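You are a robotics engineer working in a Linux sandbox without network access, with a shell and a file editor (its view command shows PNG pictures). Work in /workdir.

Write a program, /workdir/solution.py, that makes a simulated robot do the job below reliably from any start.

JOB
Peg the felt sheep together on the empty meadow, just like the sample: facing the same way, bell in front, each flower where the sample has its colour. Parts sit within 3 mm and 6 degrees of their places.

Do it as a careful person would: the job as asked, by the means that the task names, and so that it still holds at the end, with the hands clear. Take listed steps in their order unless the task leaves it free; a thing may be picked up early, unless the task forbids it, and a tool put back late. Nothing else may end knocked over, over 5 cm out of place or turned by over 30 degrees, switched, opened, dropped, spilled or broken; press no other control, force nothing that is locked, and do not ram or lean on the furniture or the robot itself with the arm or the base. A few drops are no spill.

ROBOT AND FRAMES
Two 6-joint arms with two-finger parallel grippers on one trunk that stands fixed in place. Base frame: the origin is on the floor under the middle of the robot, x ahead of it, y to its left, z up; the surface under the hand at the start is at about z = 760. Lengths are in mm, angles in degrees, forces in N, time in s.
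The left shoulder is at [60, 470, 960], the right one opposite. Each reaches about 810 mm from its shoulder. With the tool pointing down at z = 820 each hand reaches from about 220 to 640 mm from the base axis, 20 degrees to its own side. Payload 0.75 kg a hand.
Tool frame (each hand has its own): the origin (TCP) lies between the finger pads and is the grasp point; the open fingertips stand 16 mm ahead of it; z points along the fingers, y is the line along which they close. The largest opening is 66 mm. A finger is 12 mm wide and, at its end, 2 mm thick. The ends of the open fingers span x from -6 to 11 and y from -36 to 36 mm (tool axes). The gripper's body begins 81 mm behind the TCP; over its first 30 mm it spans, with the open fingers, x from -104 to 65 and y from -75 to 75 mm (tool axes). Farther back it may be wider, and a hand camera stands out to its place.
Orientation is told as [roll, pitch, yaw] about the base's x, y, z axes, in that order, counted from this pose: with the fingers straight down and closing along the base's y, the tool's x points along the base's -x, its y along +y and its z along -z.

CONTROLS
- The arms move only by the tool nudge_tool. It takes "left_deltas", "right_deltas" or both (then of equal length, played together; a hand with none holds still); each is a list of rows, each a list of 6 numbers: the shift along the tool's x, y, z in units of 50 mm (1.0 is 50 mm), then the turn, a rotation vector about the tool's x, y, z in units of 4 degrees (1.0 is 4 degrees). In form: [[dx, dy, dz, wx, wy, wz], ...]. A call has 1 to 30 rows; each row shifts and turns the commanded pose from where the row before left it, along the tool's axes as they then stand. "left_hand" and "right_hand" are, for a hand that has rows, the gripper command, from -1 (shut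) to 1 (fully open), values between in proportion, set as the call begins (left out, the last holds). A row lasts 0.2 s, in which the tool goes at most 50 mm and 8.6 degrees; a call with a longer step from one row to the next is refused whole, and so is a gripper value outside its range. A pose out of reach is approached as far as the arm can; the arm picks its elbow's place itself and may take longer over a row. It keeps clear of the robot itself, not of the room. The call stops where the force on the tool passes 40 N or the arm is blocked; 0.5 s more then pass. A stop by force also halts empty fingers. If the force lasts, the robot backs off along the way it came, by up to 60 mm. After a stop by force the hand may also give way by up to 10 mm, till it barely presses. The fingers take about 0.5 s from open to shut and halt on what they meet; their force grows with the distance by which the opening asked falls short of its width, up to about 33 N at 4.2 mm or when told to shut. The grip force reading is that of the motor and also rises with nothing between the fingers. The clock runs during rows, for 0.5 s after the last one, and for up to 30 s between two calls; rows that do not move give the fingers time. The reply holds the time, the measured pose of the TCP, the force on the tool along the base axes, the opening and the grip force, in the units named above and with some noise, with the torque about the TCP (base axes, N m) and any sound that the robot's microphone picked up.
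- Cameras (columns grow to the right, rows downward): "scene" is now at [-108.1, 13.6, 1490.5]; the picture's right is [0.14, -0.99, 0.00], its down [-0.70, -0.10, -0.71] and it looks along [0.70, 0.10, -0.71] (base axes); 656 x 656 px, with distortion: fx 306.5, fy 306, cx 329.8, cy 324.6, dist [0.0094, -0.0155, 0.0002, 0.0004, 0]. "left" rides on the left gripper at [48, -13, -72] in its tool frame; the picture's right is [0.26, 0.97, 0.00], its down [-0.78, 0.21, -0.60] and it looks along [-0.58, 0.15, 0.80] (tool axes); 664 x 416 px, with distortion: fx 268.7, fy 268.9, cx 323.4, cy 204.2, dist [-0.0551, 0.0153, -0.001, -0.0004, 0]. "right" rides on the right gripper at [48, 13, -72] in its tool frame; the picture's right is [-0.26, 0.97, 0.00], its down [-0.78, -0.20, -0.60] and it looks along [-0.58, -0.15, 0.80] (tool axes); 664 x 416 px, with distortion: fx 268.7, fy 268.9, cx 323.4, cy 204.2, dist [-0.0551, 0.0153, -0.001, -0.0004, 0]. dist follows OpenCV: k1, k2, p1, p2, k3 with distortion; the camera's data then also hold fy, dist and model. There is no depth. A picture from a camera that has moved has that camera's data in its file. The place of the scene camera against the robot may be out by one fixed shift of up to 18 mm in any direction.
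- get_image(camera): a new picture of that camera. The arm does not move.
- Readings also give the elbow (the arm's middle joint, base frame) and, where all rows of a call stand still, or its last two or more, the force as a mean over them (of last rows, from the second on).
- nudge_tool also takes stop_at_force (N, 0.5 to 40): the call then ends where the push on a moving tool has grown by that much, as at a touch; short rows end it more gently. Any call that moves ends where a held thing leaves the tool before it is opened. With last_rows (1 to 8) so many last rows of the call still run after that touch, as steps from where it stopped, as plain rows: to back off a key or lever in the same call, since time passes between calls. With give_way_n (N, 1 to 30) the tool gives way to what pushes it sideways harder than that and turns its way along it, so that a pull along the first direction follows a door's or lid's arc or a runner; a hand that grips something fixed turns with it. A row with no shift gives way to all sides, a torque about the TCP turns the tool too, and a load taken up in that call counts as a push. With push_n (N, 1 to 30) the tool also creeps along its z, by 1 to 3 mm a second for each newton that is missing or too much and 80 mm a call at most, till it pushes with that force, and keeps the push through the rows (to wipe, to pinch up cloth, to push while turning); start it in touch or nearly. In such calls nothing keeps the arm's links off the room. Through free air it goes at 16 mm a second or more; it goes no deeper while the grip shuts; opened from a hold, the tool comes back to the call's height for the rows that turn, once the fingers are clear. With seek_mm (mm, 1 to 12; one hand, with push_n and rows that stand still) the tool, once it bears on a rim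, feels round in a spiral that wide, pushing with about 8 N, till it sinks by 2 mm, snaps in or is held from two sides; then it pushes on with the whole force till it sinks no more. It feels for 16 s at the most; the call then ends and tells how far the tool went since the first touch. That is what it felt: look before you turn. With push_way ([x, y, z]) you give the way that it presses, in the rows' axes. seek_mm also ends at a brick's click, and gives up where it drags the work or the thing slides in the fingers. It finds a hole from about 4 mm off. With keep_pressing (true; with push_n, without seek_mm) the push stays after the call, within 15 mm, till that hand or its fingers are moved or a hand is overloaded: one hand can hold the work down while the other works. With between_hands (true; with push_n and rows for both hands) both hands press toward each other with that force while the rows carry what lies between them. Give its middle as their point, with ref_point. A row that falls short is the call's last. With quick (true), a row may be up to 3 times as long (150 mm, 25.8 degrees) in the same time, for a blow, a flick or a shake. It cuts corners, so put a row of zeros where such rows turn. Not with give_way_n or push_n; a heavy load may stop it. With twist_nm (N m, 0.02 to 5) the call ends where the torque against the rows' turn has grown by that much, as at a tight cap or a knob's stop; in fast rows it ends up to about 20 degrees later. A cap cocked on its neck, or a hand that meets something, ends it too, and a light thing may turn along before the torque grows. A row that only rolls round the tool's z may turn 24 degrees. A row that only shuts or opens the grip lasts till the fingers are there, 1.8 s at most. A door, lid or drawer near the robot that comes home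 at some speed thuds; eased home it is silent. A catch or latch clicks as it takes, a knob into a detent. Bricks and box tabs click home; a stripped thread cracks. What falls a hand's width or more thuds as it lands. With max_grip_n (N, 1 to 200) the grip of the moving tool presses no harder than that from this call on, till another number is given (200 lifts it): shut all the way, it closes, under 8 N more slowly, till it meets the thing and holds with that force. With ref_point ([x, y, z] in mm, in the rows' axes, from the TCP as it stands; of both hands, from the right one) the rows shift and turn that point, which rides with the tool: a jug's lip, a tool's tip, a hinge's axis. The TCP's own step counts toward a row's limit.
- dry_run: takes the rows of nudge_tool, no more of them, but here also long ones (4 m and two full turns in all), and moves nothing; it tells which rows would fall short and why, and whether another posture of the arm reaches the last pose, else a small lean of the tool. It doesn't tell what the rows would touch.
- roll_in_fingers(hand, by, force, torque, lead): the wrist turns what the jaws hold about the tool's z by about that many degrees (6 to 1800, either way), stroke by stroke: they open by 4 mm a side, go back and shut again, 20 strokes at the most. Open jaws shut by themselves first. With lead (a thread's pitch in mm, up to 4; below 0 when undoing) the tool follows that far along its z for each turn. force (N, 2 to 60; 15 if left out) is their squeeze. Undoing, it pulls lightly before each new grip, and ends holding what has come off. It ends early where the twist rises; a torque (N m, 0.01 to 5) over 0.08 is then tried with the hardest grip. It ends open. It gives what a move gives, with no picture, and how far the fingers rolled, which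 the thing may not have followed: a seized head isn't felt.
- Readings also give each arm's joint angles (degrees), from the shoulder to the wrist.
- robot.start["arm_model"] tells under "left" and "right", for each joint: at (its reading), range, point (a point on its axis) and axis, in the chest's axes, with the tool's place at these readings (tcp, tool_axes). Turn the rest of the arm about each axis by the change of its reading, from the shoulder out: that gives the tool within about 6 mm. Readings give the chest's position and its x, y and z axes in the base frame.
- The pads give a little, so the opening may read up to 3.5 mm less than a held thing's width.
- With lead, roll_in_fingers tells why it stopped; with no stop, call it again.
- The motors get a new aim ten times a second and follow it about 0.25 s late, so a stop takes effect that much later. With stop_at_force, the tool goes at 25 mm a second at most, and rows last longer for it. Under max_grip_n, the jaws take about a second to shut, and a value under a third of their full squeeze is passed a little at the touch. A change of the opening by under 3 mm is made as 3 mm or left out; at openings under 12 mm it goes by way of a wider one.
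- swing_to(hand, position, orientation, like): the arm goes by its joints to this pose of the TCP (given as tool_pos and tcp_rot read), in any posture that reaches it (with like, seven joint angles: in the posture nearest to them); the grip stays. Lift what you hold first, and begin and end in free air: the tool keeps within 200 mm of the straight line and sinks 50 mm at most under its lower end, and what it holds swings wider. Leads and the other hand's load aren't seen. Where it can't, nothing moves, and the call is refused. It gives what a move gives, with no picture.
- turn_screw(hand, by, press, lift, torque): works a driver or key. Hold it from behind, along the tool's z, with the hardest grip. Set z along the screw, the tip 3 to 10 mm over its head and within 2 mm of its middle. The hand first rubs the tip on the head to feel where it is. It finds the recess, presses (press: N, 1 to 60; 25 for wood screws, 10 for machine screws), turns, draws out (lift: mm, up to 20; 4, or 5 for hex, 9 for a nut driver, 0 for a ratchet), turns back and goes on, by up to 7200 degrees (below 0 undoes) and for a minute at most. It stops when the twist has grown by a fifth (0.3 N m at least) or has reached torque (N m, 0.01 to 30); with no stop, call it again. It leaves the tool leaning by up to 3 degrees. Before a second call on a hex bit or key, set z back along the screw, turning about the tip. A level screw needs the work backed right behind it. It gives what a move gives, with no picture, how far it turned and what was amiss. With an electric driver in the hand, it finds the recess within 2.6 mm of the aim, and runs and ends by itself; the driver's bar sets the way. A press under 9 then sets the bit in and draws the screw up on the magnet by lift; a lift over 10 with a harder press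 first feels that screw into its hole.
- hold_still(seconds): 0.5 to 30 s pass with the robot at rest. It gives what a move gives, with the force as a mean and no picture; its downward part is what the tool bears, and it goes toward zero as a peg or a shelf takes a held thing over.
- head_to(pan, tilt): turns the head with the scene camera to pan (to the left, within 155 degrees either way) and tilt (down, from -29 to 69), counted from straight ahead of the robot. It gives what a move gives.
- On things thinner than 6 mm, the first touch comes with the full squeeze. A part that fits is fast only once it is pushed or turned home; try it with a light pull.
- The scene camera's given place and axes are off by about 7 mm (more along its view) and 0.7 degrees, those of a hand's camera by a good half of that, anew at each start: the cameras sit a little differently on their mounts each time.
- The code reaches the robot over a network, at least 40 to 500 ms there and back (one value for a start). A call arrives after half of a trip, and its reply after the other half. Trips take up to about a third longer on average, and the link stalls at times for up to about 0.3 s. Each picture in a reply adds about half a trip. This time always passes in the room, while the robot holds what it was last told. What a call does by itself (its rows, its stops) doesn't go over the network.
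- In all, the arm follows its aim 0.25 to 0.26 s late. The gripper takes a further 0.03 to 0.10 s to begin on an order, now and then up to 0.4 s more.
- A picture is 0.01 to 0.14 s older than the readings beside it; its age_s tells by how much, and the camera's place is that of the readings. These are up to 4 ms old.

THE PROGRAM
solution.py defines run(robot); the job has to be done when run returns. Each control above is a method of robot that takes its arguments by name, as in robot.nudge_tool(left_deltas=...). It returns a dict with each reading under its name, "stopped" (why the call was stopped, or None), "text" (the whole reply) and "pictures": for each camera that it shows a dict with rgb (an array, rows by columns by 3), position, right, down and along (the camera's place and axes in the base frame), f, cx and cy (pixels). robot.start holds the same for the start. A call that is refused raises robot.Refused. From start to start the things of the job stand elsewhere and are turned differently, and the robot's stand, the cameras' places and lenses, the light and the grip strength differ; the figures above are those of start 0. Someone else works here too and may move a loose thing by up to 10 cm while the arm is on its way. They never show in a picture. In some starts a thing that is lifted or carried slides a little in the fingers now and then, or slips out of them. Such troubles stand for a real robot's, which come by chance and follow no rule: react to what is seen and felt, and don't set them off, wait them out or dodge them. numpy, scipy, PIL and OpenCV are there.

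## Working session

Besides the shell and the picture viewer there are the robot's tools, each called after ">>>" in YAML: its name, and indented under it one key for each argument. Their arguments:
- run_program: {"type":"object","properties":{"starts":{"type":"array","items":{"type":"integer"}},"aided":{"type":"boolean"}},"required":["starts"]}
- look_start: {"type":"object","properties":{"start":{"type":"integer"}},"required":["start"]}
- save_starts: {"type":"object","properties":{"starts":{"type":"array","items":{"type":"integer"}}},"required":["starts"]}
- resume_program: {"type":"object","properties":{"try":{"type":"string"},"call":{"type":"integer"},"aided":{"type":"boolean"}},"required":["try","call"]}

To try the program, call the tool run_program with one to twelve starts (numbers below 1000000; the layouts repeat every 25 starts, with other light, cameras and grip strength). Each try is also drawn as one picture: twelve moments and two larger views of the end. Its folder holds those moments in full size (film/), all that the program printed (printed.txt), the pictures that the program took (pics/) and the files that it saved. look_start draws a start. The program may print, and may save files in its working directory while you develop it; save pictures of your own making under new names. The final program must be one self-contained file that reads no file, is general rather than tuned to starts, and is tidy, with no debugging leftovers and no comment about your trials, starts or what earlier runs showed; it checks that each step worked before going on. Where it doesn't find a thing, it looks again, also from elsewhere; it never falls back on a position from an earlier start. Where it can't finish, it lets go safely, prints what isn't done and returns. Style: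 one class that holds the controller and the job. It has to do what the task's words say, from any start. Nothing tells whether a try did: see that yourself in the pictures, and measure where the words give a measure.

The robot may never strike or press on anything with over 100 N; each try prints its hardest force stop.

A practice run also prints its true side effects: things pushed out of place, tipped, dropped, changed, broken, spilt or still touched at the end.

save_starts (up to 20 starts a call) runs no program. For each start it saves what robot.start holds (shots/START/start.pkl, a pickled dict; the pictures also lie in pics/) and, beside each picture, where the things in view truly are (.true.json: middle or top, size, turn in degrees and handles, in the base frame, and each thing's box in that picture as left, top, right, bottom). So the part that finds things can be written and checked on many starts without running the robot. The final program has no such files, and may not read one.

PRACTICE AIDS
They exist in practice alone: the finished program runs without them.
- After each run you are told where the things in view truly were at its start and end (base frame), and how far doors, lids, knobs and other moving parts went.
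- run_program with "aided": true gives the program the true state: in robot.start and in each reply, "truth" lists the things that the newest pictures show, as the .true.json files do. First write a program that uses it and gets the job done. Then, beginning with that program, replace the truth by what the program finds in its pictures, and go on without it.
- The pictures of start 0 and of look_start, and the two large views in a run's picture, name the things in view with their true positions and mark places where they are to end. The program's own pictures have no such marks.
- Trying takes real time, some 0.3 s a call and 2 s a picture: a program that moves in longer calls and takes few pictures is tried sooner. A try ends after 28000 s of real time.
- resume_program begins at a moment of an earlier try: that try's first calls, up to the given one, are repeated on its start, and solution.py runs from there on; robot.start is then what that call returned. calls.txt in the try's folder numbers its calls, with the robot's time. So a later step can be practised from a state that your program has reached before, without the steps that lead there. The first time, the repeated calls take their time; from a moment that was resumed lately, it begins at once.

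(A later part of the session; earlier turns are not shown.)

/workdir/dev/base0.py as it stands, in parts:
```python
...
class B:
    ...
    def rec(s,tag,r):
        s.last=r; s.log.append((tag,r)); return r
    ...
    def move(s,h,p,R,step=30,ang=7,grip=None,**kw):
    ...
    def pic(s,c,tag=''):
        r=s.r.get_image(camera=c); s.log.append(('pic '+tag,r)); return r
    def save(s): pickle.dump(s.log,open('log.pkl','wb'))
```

View /workdir/v_a.png

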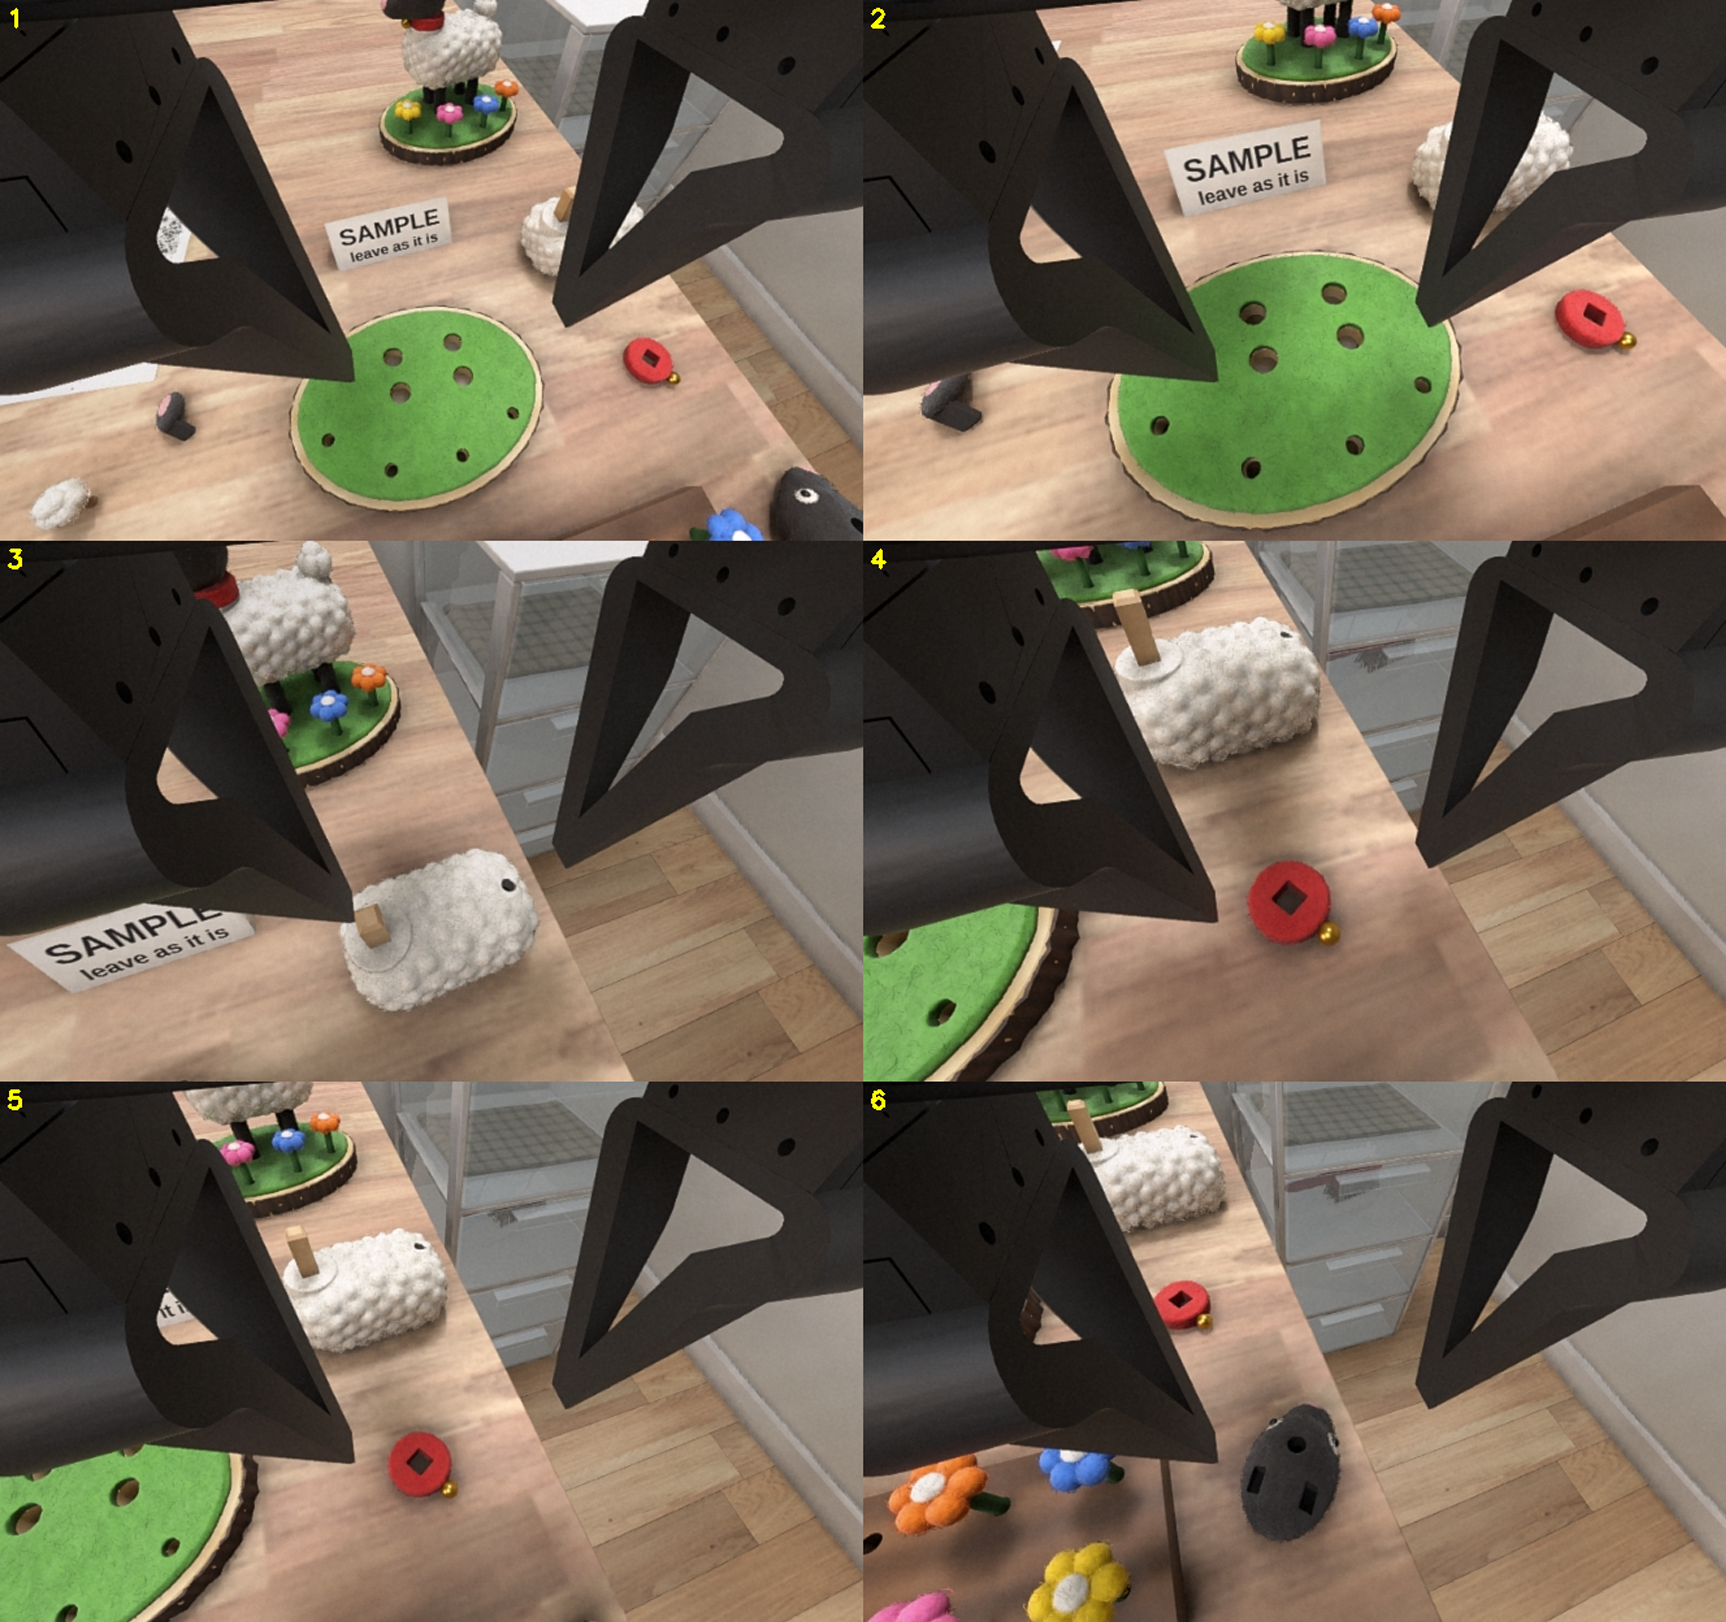

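View /workdir/v_b.png

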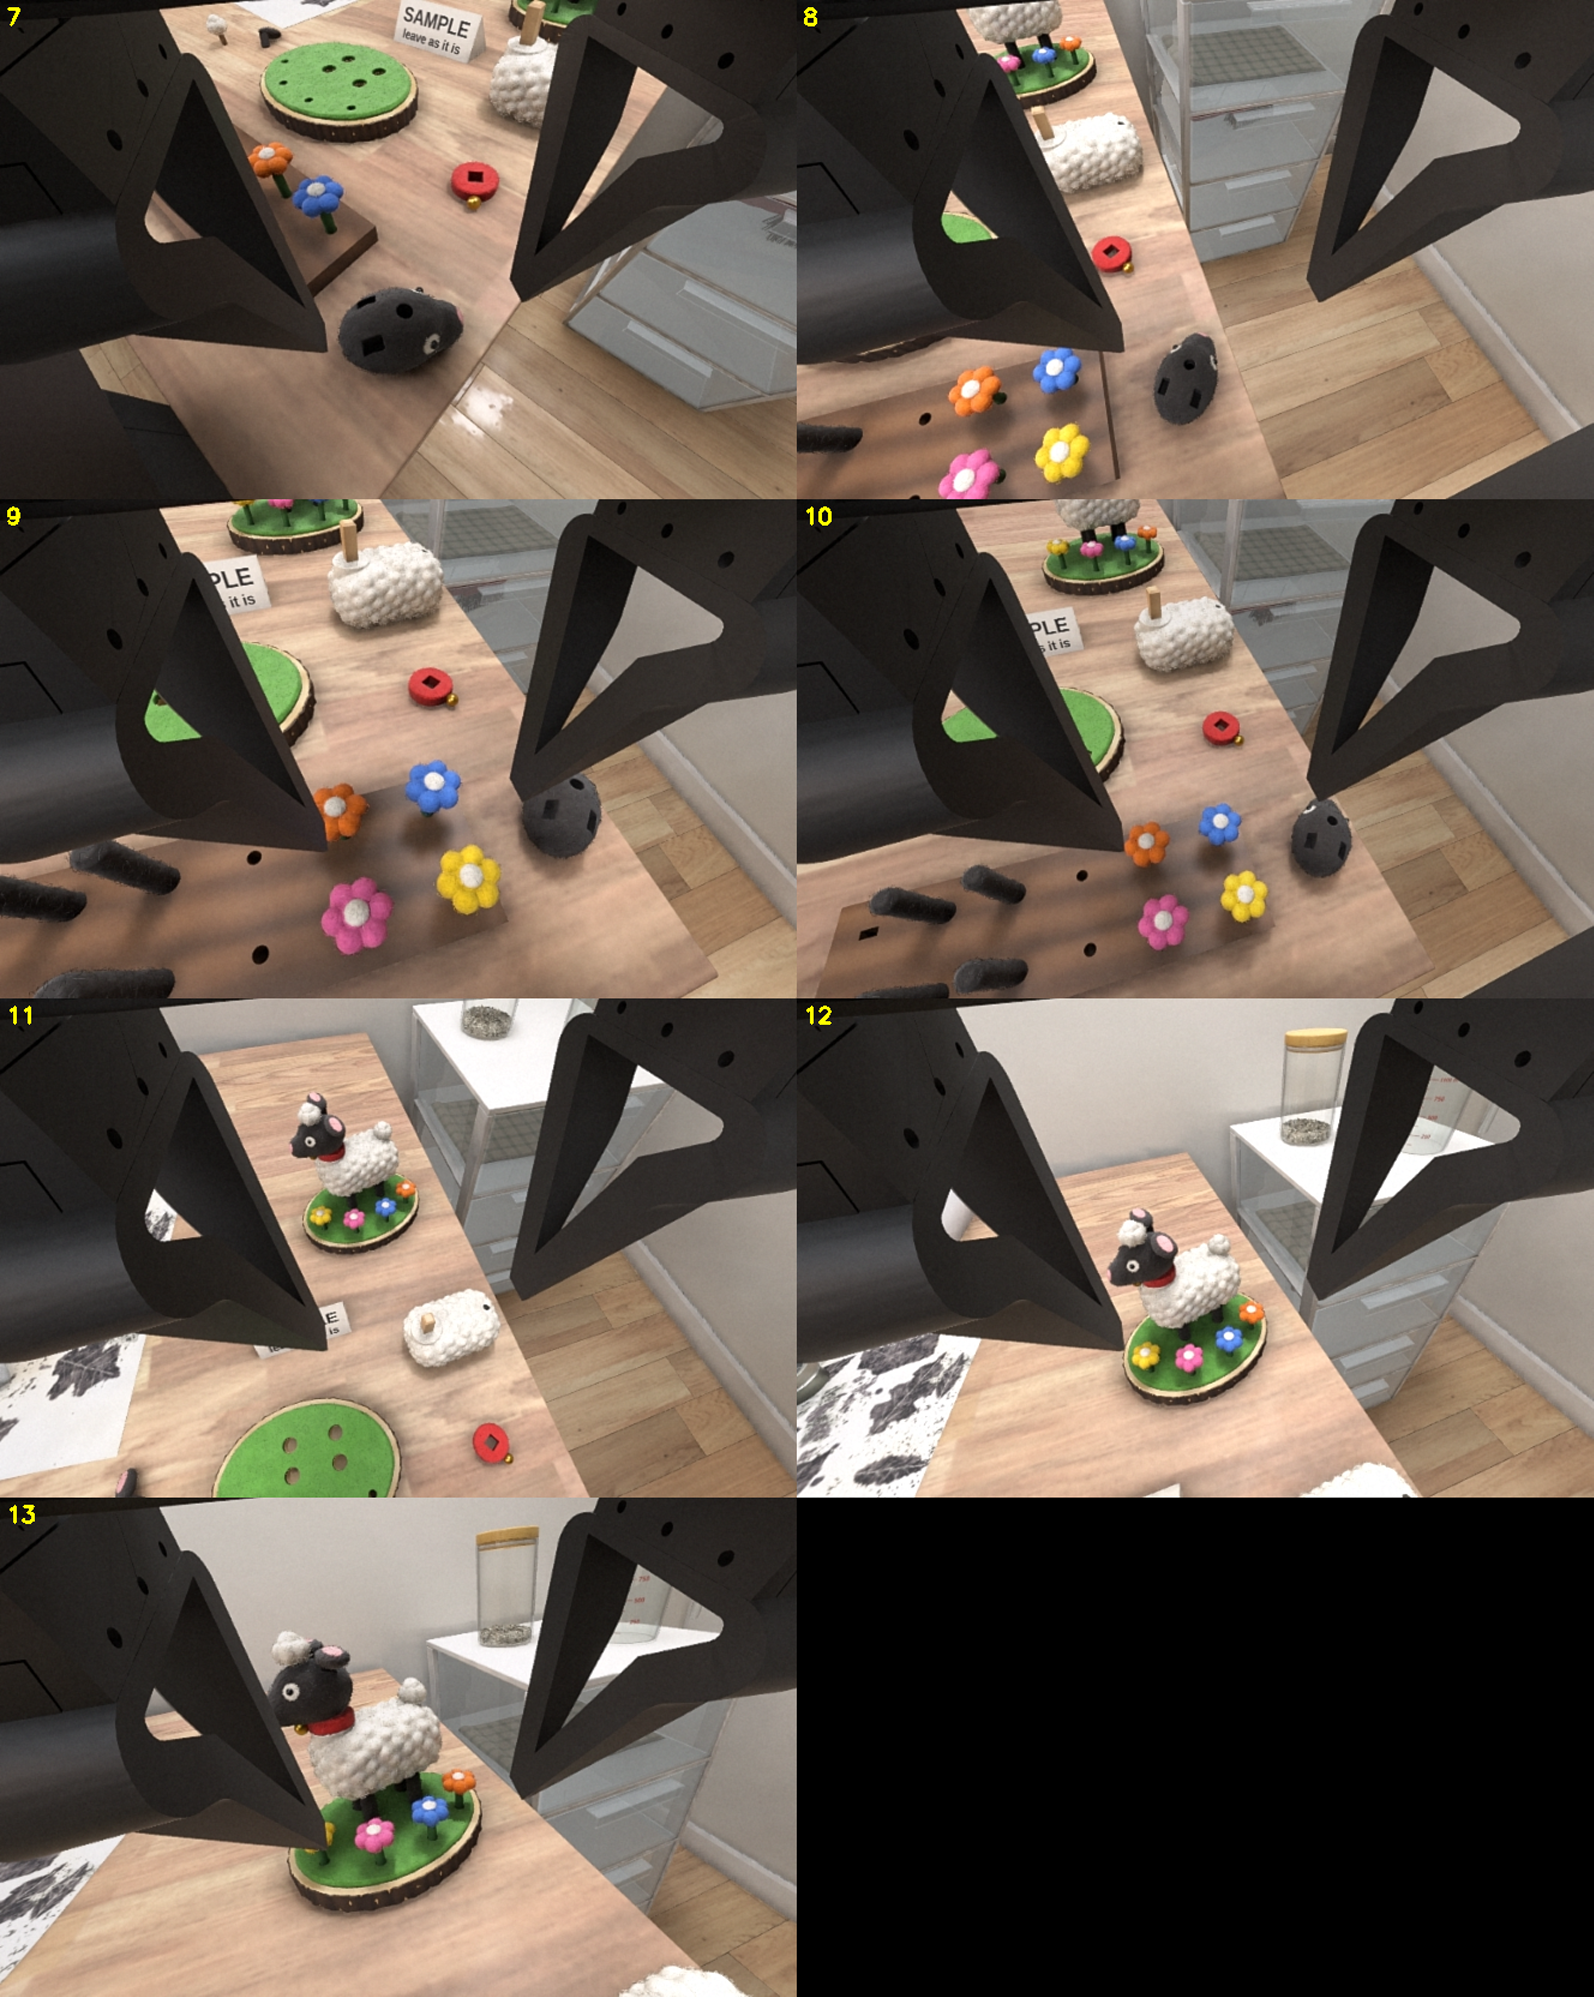

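View /workdir/v_c.png

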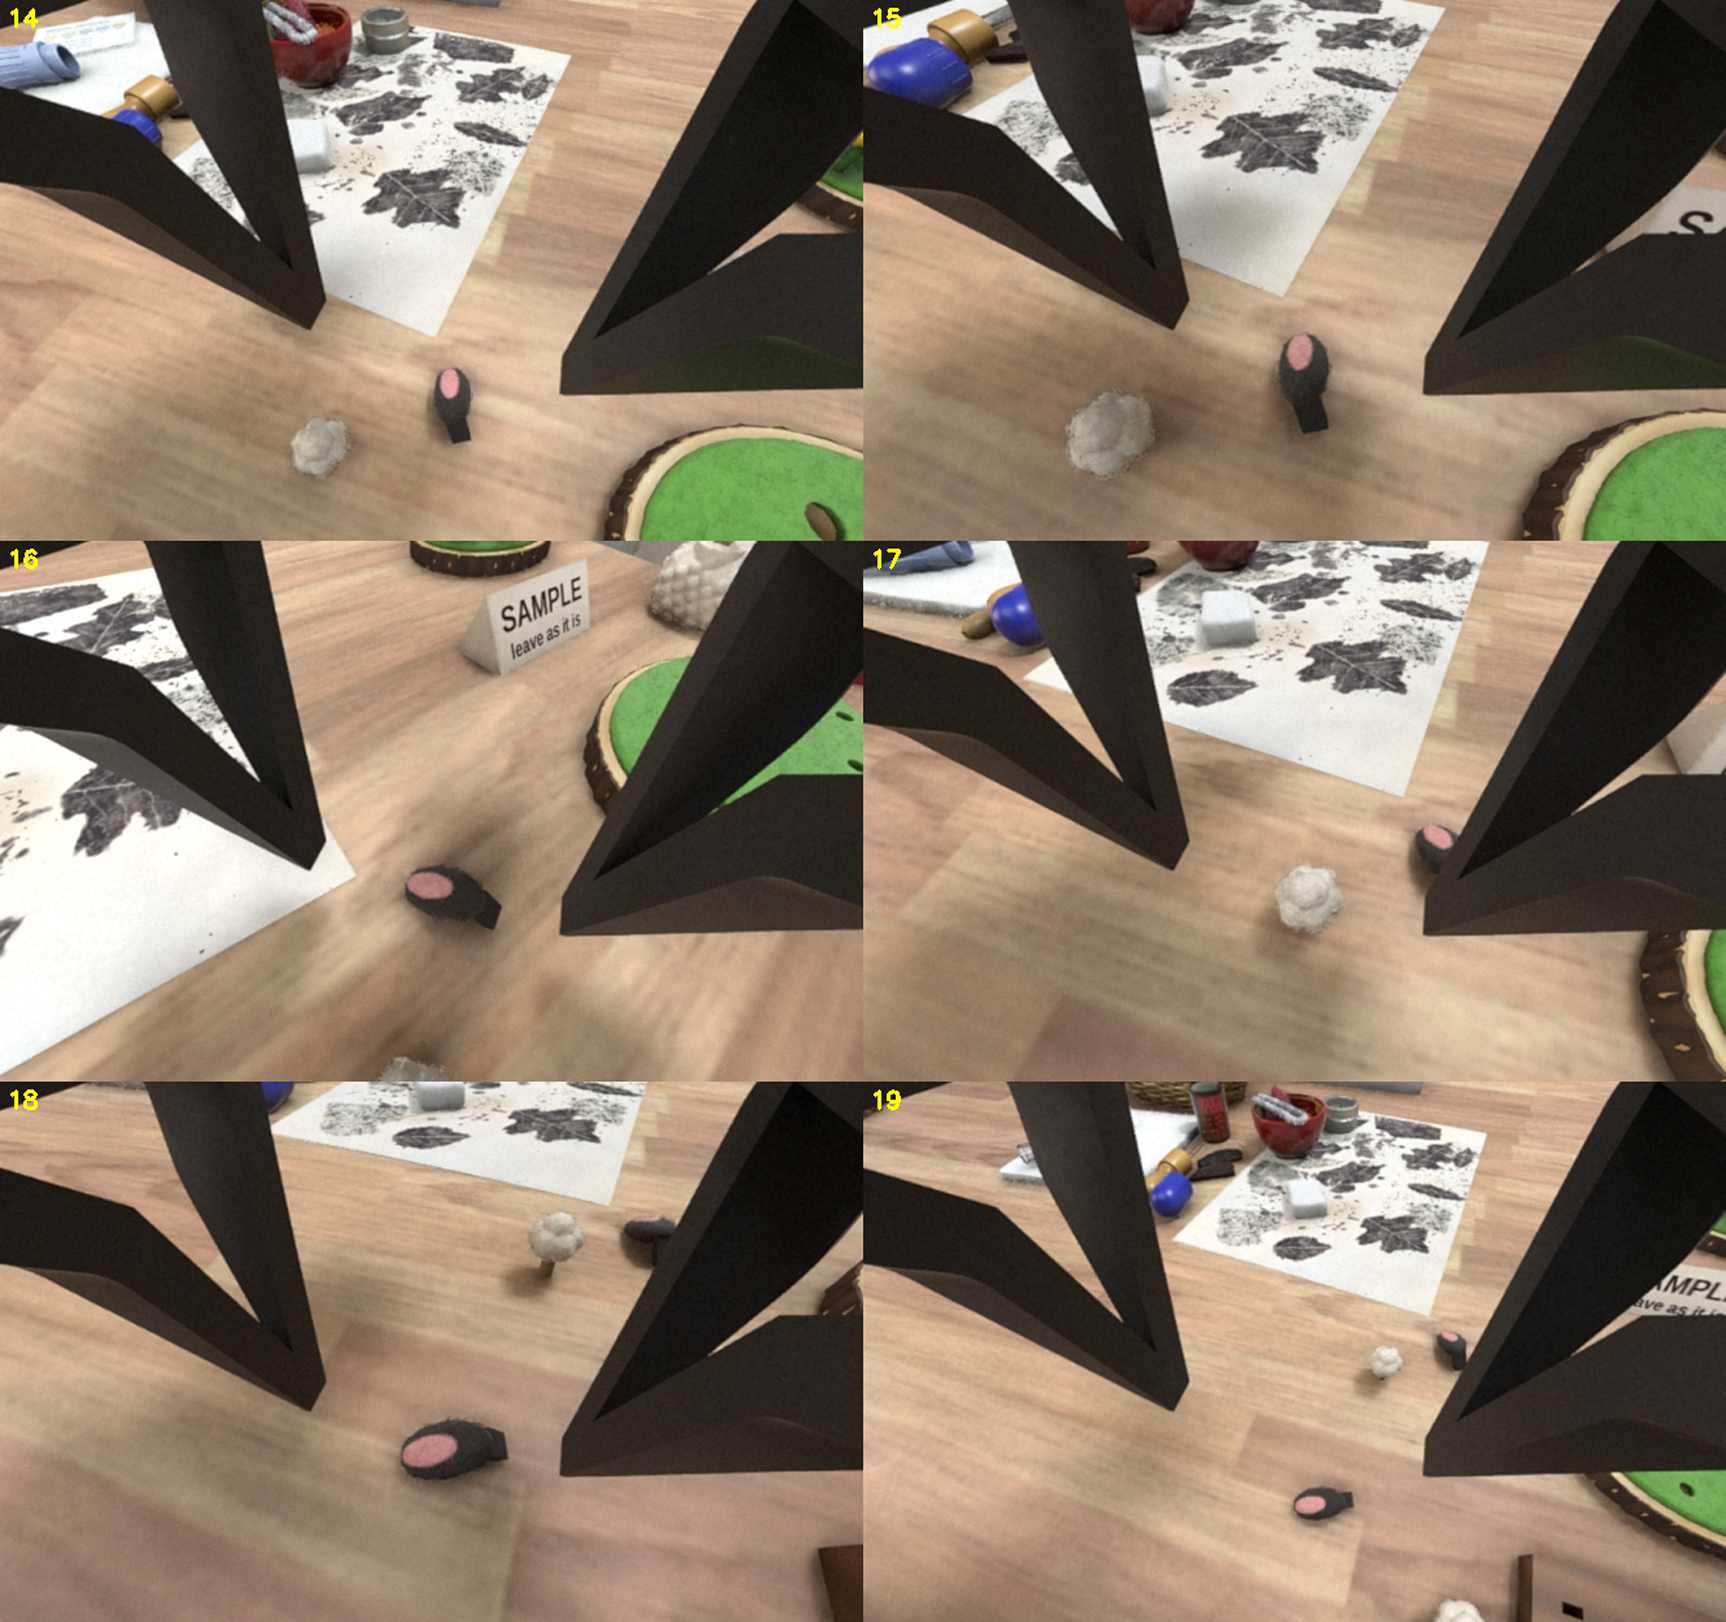

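View /workdir/runs/004_start5/film.png

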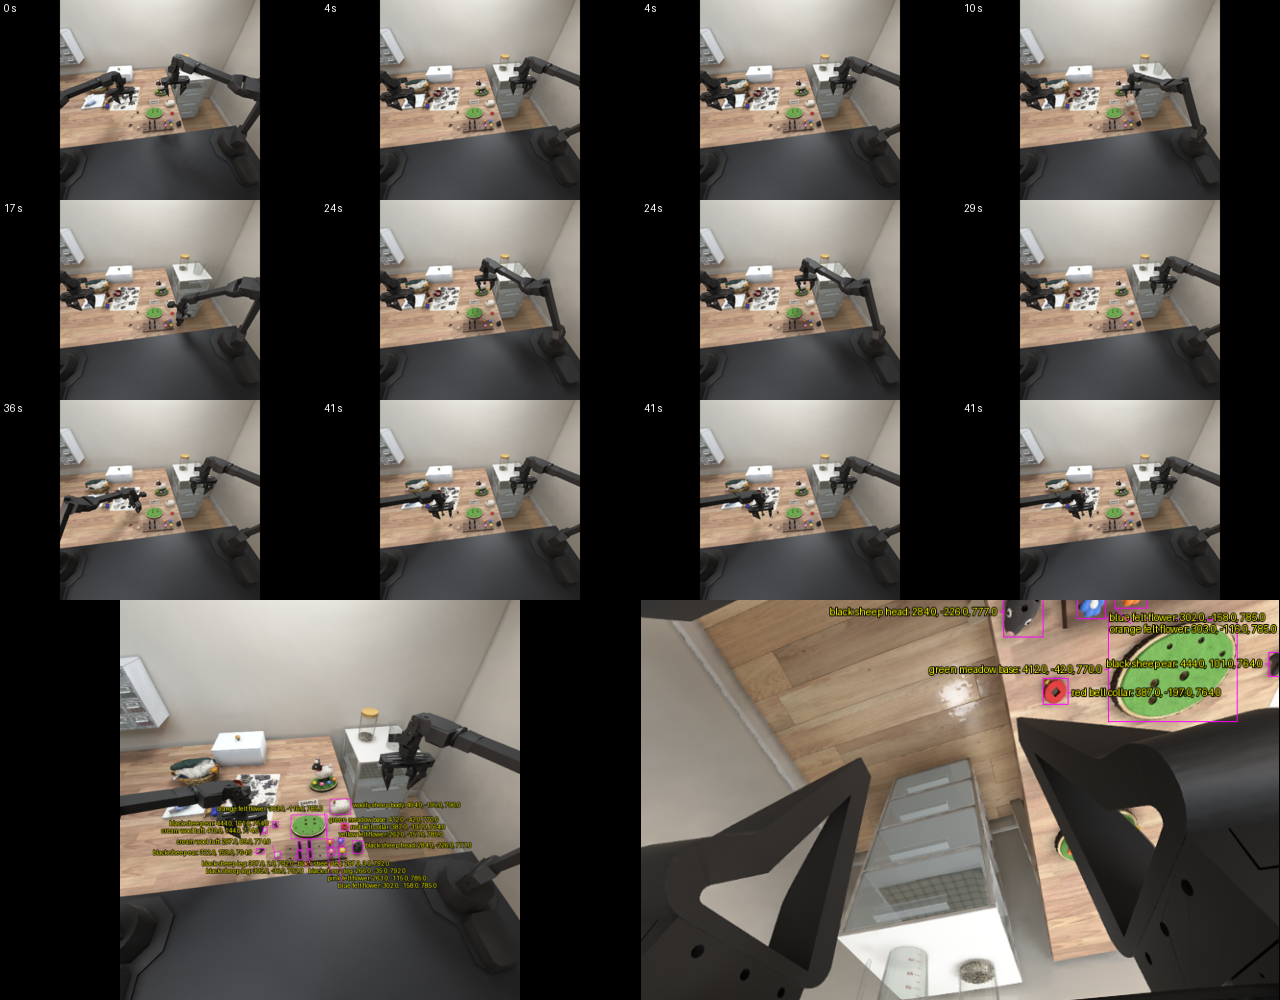

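```bash
cd /workdir; cat > dev/kin.py <<'E'
import numpy as np
from scipy.spatial.transform import Rotation as Rot
R0=np.diag([-1.,1,-1])
def rpy(a): return Rot.from_euler('xyz',a,degrees=True).as_matrix()@R0
def rv(v): return Rot.from_rotvec(v).as_matrix()
class Kin:
    def __init__(s,m,chest):
        k=[0,1,3,4,5,6]
        s.at=np.radians(np.array(m['at'])[k]); s.pt=np.array(m['point'])[k]+chest; s.ax=np.array(m['axis'])[k]
        s.ax/=np.linalg.norm(s.ax,axis=1)[:,None]
        s.p=np.array(m['tcp'])+chest; u,_,v=np.linalg.svd(np.array(m['tool_axes']).T); s.R=u@v
        s.rng=np.radians(np.array(m['range'])[k])
    def fk(s,q,jac=False):
        R=np.eye(3);t=np.zeros(3);ax=[];pt=[]
        for i in range(6):
            ax.append(R@s.ax[i]);pt.append(R@s.pt[i]+t)
            Ri=rv(s.ax[i]*(q[i]-s.at[i])); t=t+R@(s.pt[i]-Ri@s.pt[i]); R=R@Ri
        p=R@s.p+t; Rt=R@s.R
        if jac:
            ax=np.array(ax);pt=np.array(pt)
            return p,Rt,np.vstack([np.cross(ax,p-pt).T,ax.T]),pt
        return p,Rt
    def ik(s,p,R,q):
        q=q.copy()
        for _ in range(30):
            p0,Ra,J,_=s.fk(q,True)
            e=np.r_[p-p0,Rot.from_matrix(R@Ra.T).as_rotvec()]
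            d=np.linalg.solve(J,e); q+=d
            if np.abs(d).max()<1e-7: break
        return q
def joints(r,h): return np.radians(np.array(r[h+'_joint angles'])[[0,1,3,4,5,6]])
E
cat > dev/t1.py <<'E'
import pickle,sys; sys.path.insert(0,'dev')
from kin import *
np.set_printoptions(precision=2,suppress=True,linewidth=160)
st=pickle.load(open('shots/5/start.pkl','rb'))
K={h:Kin(st['arm_model'][h],np.array(st['chest position'])) for h in('left','right')}
for h in K:
    p,R,J,pt=K[h].fk(np.zeros(6),True); print(h,p,R,pt,J[3:].T,sep='\n')
L=pickle.load(open('runs/004_start5/log.pkl','rb'))
for t,r in L:
    if t=='move':
      for h in ['right']:
        q=joints(r,h); p,R=K[h].fk(q)
        print(np.degrees(q),p-r[h+'_tool_pos'],np.degrees(Rot.from_matrix(R@rpy(r[h+'_tcp_rot']).T).as_rotvec()),r['chest position'])
E
python3 dev/t1.py
```

```text
left
[ 119.45  470.07 1759.82]
[[ 1.  0. -0.]
 [-0.  1. -0.]
 [ 0.  0.  1.]]
[[  59.9   470.    912.  ]
 [  59.9   470.    960.1 ]
 [ 119.48  469.99 1260.07]
 [ 119.42  470.05 1460.04]
 [ 119.49  470.04 1560.07]
 [ 119.49  470.04 1664.8 ]]
[[ 0.  0. -1.]
 [-0.  1.  0.]
 [-0.  1.  0.]
 [-0.  0. -1.]
 [-0.  1. -0.]
 [-0.  0. -1.]]
right
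[ 119.33 -470.05 1759.81]
[[ 1. -0. -0.]
 [ 0.  1.  0.]
 [ 0. -0.  1.]]
[[  59.9  -470.    912.1 ]
 [  59.9  -470.    960.1 ]
 [ 119.43 -470.04 1260.06]
 [ 119.43 -470.01 1460.16]
 [ 119.41 -469.98 1560.07]
 [ 119.39 -470.05 1664.79]]
[[ 0.  0.  1.]
 [ 0.  1.  0.]
 [ 0.  1. -0.]
 [-0.  0.  1.]
 [ 0.  1. -0.]
 [-0.  0.  1.]]
[50.6  9.5 75.5 -0.1 96.2 50.3] [-0.06  0.18  0.28] [ 0.01 -0.06  0.04] [-0.1, -0.0, 960.1]
[ 27.6  -9.8 103.2   0.2  86.9  27.7] [ 0.01 -0.46  0.3 ] [ 0.04  0.01 -0.06] [-0.1, -0.0, 960.1]
[51.5 43.3 53.9  0.1 83.2 51.4] [-0.77  0.32 -0.25] [-0.05  0.08  0.04] [-0.1, -0.0, 960.1]
[51.5 47.6 59.   0.1 73.1 51.4] [-0.61  0.36 -0.03] [-0.01  0.04  0.02] [-0.1, -0.0, 960.1]
[32.6 38.  69.9  0.2 73.2 32.7] [-0.25 -0.18 -0.28] [-0.03  0.08  0.09] [-0.1, -0.0, 960.1]
[ 39.7  28.7 100.2   0.3  51.9  39.5] [-0.09 -0.08 -0.18] [-0.03  0.02 -0.03] [-0.1, -0.0, 960.1]
[39.7 23.3 99.1  0.3 58.8 39.6] [-0.21 -0.01 -0.19] [ 0.03  0.04 -0.01] [-0.1, -0.0, 960.1]
[ 47.2  12.1 122.9   0.2  45.3  47.1] [0.17 0.14 0.35] [-0.02 -0.04  0.01] [-0.1, -0.0, 960.1]
[ 47.3  11.9 123.3   0.   45.1 -12.3] [-0.19 -0.21 -0.07] [-0.06 -0.01 -0.04] [-0.1, -0.0, 960.1]
[ 47.3   3.5 118.9   0.1  58.5  46.8] [-0.01 -0.25  0.31] [ 0.    0.03 -0.  ] [-0.1, -0.0, 960.1]
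[ 56.3  21.3 105.3   0.   53.7  56.2] [-0.07 -0.02 -0.15] [-0.05  0.02  0.16] [-0.1, -0.0, 960.1]
[ 56.4  16.5 101.2   0.   63.5  56.5] [-0.15 -0.26 -0.04] [-0.1   0.02  0.05] [-0.1, -0.0, 960.1]
[41.3 34.  51.5  0.1 94.8 41.4] [ 0.2  -0.31 -0.2 ] [-0.02 -0.06  0.06] [-0.1, -0.0, 960.1]
[ 39.2  41.   45.2 -12.1  79.   39.9] [ 0.32 -0.37  0.8 ] [ 0.05 -0.13 -0.07] [-0.1, -0.0, 960.1]
[ 40.1  40.7  65.6 -22.9  53.4  50.5] [-0.36 -0.01  0.56] [ 0.02 -0.04  0.01] [-0.1, -0.0, 960.1]
[ 27.1 -10.1 103.3   0.4  86.6  26.9] [-0.09 -0.12 -0.22] [-0.05  0.06  0.03] [-0.1, -0.0, 960.1]
[ 27.1 -10.3 103.5   0.5  86.7  26.8] [-0.21  0.05  0.1 ] [-0.01 -0.01  0.03] [-0.1, -0.0, 960.1]
[ 27.1 -10.3 103.5   0.5  86.7  26.8] [-0.11  0.15  0.2 ] [-0.01 -0.01  0.03] [-0.1, -0.0, 960.1]
[ 27.  -10.3 103.6   0.5  86.7  26.8] [-0.01 -0.29 -0.22] [-0.06  0.08  0.03] [-0.1, -0.0, 960.1]
[ 27.  -10.3 103.6   0.5  86.7  26.8] [ 0.19 -0.19 -0.12] [ 0.04 -0.02  0.02] [-0.1, -0.0, 960.1]
[ 27.  -10.3 103.6   0.5  86.7  26.8] [ 0.19 -0.09 -0.02] [ 0.04 -0.02  0.02] [-0.1, -0.0, 960.1]
[ 27.  -10.4 103.6   0.5  86.7  26.8] [ 0.06 -0.07  0.51] [ 0.09 -0.11  0.02] [-0.1, -0.0, 960.1]
```

```bash
cd /workdir; cat > dev/e2.py <<'E'
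def run(robot):
    b=B(robot); st=robot.start
    K={h:Kin(st['arm_model'][h],np.array(st['chest position'])) for h in('left','right')}
    m=[t for t in st['truth'] if 'meadow' in t['name']][0]; c=np.array(m['centre'])
    try:
        b.move('left',[300,330,1050],rpy([0,0,0]))
        for h,sg in(('right',-1),('left',1)):
            d=c[:2]-[60,470*sg]; yaw=np.degrees(np.arctan2(d[1],d[0])); far=np.linalg.norm(d)>600
            R=rpy([0,-35 if far else -5,yaw]); p=c+[0,0,75]
            b.move(h,p+[0,0,100],R); b.move(h,p,R)
            q0=K[h].ik(p,R,joints(b.last,h)); q=q0.copy()
            S=np.radians([0.12,0.15,-0.2,0.3,0.3,0.3])
            for i,s in enumerate([1]*10+[-1]*20+[1]*12+[0]*3):
                q=q+s*S; p,R=K[h].fk(q)
                r=b.move(h,p,R); r['qcmd']=q.copy(); r['hand']=h
                if i%4==1: b.pic(h)
            r=b.rec('hold',robot.hold_still(seconds=5)); r['qcmd']=q.copy(); r['hand']=h
            for tilt,dy,dz in([(50,0,60),(40,40,50),(40,-40,50),(45,20,140)] if far else [(20,0,60),(0,60,50),(0,-60,50),(40,0,70),(0,120,60),(0,-120,60),(0,170,80),(20,30,160)]):
                R=Rot.from_euler('z',yaw,degrees=True).as_matrix()@Rot.from_euler('y',-tilt,degrees=True).as_matrix()@Rot.from_euler('z',dy,degrees=True).as_matrix()@R0
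                r=b.move(h,c+[0,0,dz+20],R); r['hand']=h; r['qcmd']=K[h].ik(*b.cmd[h],joints(r,h)); b.pic(h)
            b.move(h,c+[0,0,200],rpy([0,-35 if far else -5,yaw]))
            b.move(h,[300,330*sg,1050],rpy([0,0,0]))
    finally:
        b.save()
E
cat dev/base0.py dev/kin.py dev/e2.py | sed 's/^        print(h,/        if r["stopped"]: print(h,/' > solution.py
```

```text
(no output)
```

>>> run_program:
  starts: [5,4]
  aided: true

```text
start 5: the program ran to its end; ended at 136 s after 147 calls; force stops 0; side effects: none; picture: runs/005_start5/film.png
truly, at the start (base frame, mm): green meadow base middle [412.0, -42.0, 770.0], turned -92.0 degrees; black sheep leg middle [267.0, 3.0, 792.0], turned -92.0 degrees; black sheep leg middle [307.0, 2.0, 792.0], turned -92.0 degrees; black sheep leg middle [266.0, -35.0, 792.0], turned -92.0 degrees; black sheep leg middle [305.0, -36.0, 792.0], turned -92.0 degrees; yellow felt flower middle [262.0, -157.0, 785.0], turned -92.0 degrees; pink felt flower middle [263.0, -115.0, 785.0], turned -92.0 degrees; blue felt flower middle [302.0, -158.0, 785.0], turned -92.0 degrees; orange felt flower middle [303.0, -116.0, 785.0], turned -92.0 degrees; woolly sheep body middle [494.0, -195.0, 796.0], turned -86.0 degrees; red bell collar middle [387.0, -197.0, 764.0], turned 32.0 degrees; black sheep head middle [284.0, -226.0, 777.0], turned 142.0 degrees; black sheep ear middle [444.0, 101.0, 764.0], turned -64.0 degrees; black sheep ear middle [322.0, 159.0, 764.0], turned 24.0 degrees; cream wool tuft middle [410.0, 144.0, 774.0], turned 94.0 degrees; cream wool tuft middle [287.0, 89.0, 774.0], turned -75.0 degrees
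truly, at the end (base frame, mm): green meadow base middle [412.0, -42.0, 770.0], turned -92.0 degrees; black sheep leg middle [267.0, 3.0, 792.0], turned -92.0 degrees; black sheep leg middle [307.0, 2.0, 792.0], turned -92.0 degrees; black sheep leg middle [266.0, -35.0, 792.0], turned -92.0 degrees; black sheep leg middle [305.0, -36.0, 792.0], turned -92.0 degrees; pink felt flower middle [263.0, -115.0, 785.0], turned -92.0 degrees; blue felt flower middle [302.0, -158.0, 785.0], turned -92.0 degrees; orange felt flower middle [303.0, -116.0, 785.0], turned -92.0 degrees; woolly sheep body middle [494.0, -195.0, 796.0], turned -86.0 degrees; black sheep head middle [284.0, -226.0, 777.0], turned 142.0 degrees; black sheep ear middle [444.0, 101.0, 764.0], turned -64.0 degrees; black sheep ear middle [322.0, 159.0, 764.0], turned 24.0 degrees; cream wool tuft middle [410.0, 144.0, 774.0], turned 94.0 degrees; cream wool tuft middle [287.0, 89.0, 774.0], turned -75.0 degrees; walnut peg block middle [285.0, -59.0, 767.0], turned -92.0 degrees; punch cap middle [539.0, 373.0, 775.0], turned -85.0 degrees

start 4: the program ran to its end; ended at 122 s after 139 calls; force stops 0; side effects: none; picture: runs/005_start4/film.png
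truly, at the start (base frame, mm): green meadow base middle [553.0, -30.0, 770.0], turned -131.0 degrees; black sheep leg middle [460.0, 104.0, 792.0], turned -135.0 degrees; black sheep leg middle [489.0, 76.0, 792.0], turned -135.0 degrees; black sheep leg middle [433.0, 77.0, 792.0], turned -135.0 degrees; black sheep leg middle [462.0, 49.0, 792.0], turned -135.0 degrees; yellow felt flower middle [347.0, -9.0, 785.0], turned -135.0 degrees; pink felt flower middle [377.0, 21.0, 785.0], turned -135.0 degrees; blue felt flower middle [375.0, -37.0, 785.0], turned -135.0 degrees; orange felt flower middle [405.0, -8.0, 785.0], turned -135.0 degrees; woolly sheep body middle [516.0, -191.0, 796.0], turned -137.0 degrees; red bell collar middle [444.0, -137.0, 764.0], turned 119.0 degrees; black sheep head middle [355.0, -109.0, 777.0], turned -159.0 degrees; black sheep ear middle [519.0, 190.0, 764.0], turned -86.0 degrees; black sheep ear middle [601.0, 86.0, 764.0], turned 17.0 degrees; cream wool tuft middle [530.0, 82.0, 774.0], turned -80.0 degrees; cream wool tuft middle [593.0, 178.0, 774.0], turned 88.0 degrees
truly, at the end (base frame, mm): green meadow base middle [553.0, -30.0, 770.0], turned -131.0 degrees; black sheep leg middle [460.0, 104.0, 792.0], turned -135.0 degrees; black sheep leg middle [489.0, 76.0, 792.0], turned -135.0 degrees; black sheep leg middle [433.0, 77.0, 792.0], turned -135.0 degrees; black sheep leg middle [462.0, 49.0, 792.0], turned -135.0 degrees; yellow felt flower middle [347.0, -9.0, 785.0], turned -135.0 degrees; pink felt flower middle [377.0, 21.0, 785.0], turned -135.0 degrees; blue felt flower middle [375.0, -37.0, 785.0], turned -135.0 degrees; orange felt flower middle [405.0, -8.0, 785.0], turned -135.0 degrees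; woolly sheep body middle [516.0, -191.0, 796.0], turned -137.0 degrees; red bell collar middle [444.0, -137.0, 764.0], turned 119.0 degrees; black sheep head middle [355.0, -109.0, 777.0], turned -159.0 degrees; black sheep ear middle [519.0, 190.0, 764.0], turned -86.0 degrees; black sheep ear middle [601.0, 86.0, 764.0], turned 17.0 degrees; cream wool tuft middle [530.0, 82.0, 774.0], turned -80.0 degrees; cream wool tuft middle [593.0, 178.0, 774.0], turned 88.0 degrees
```

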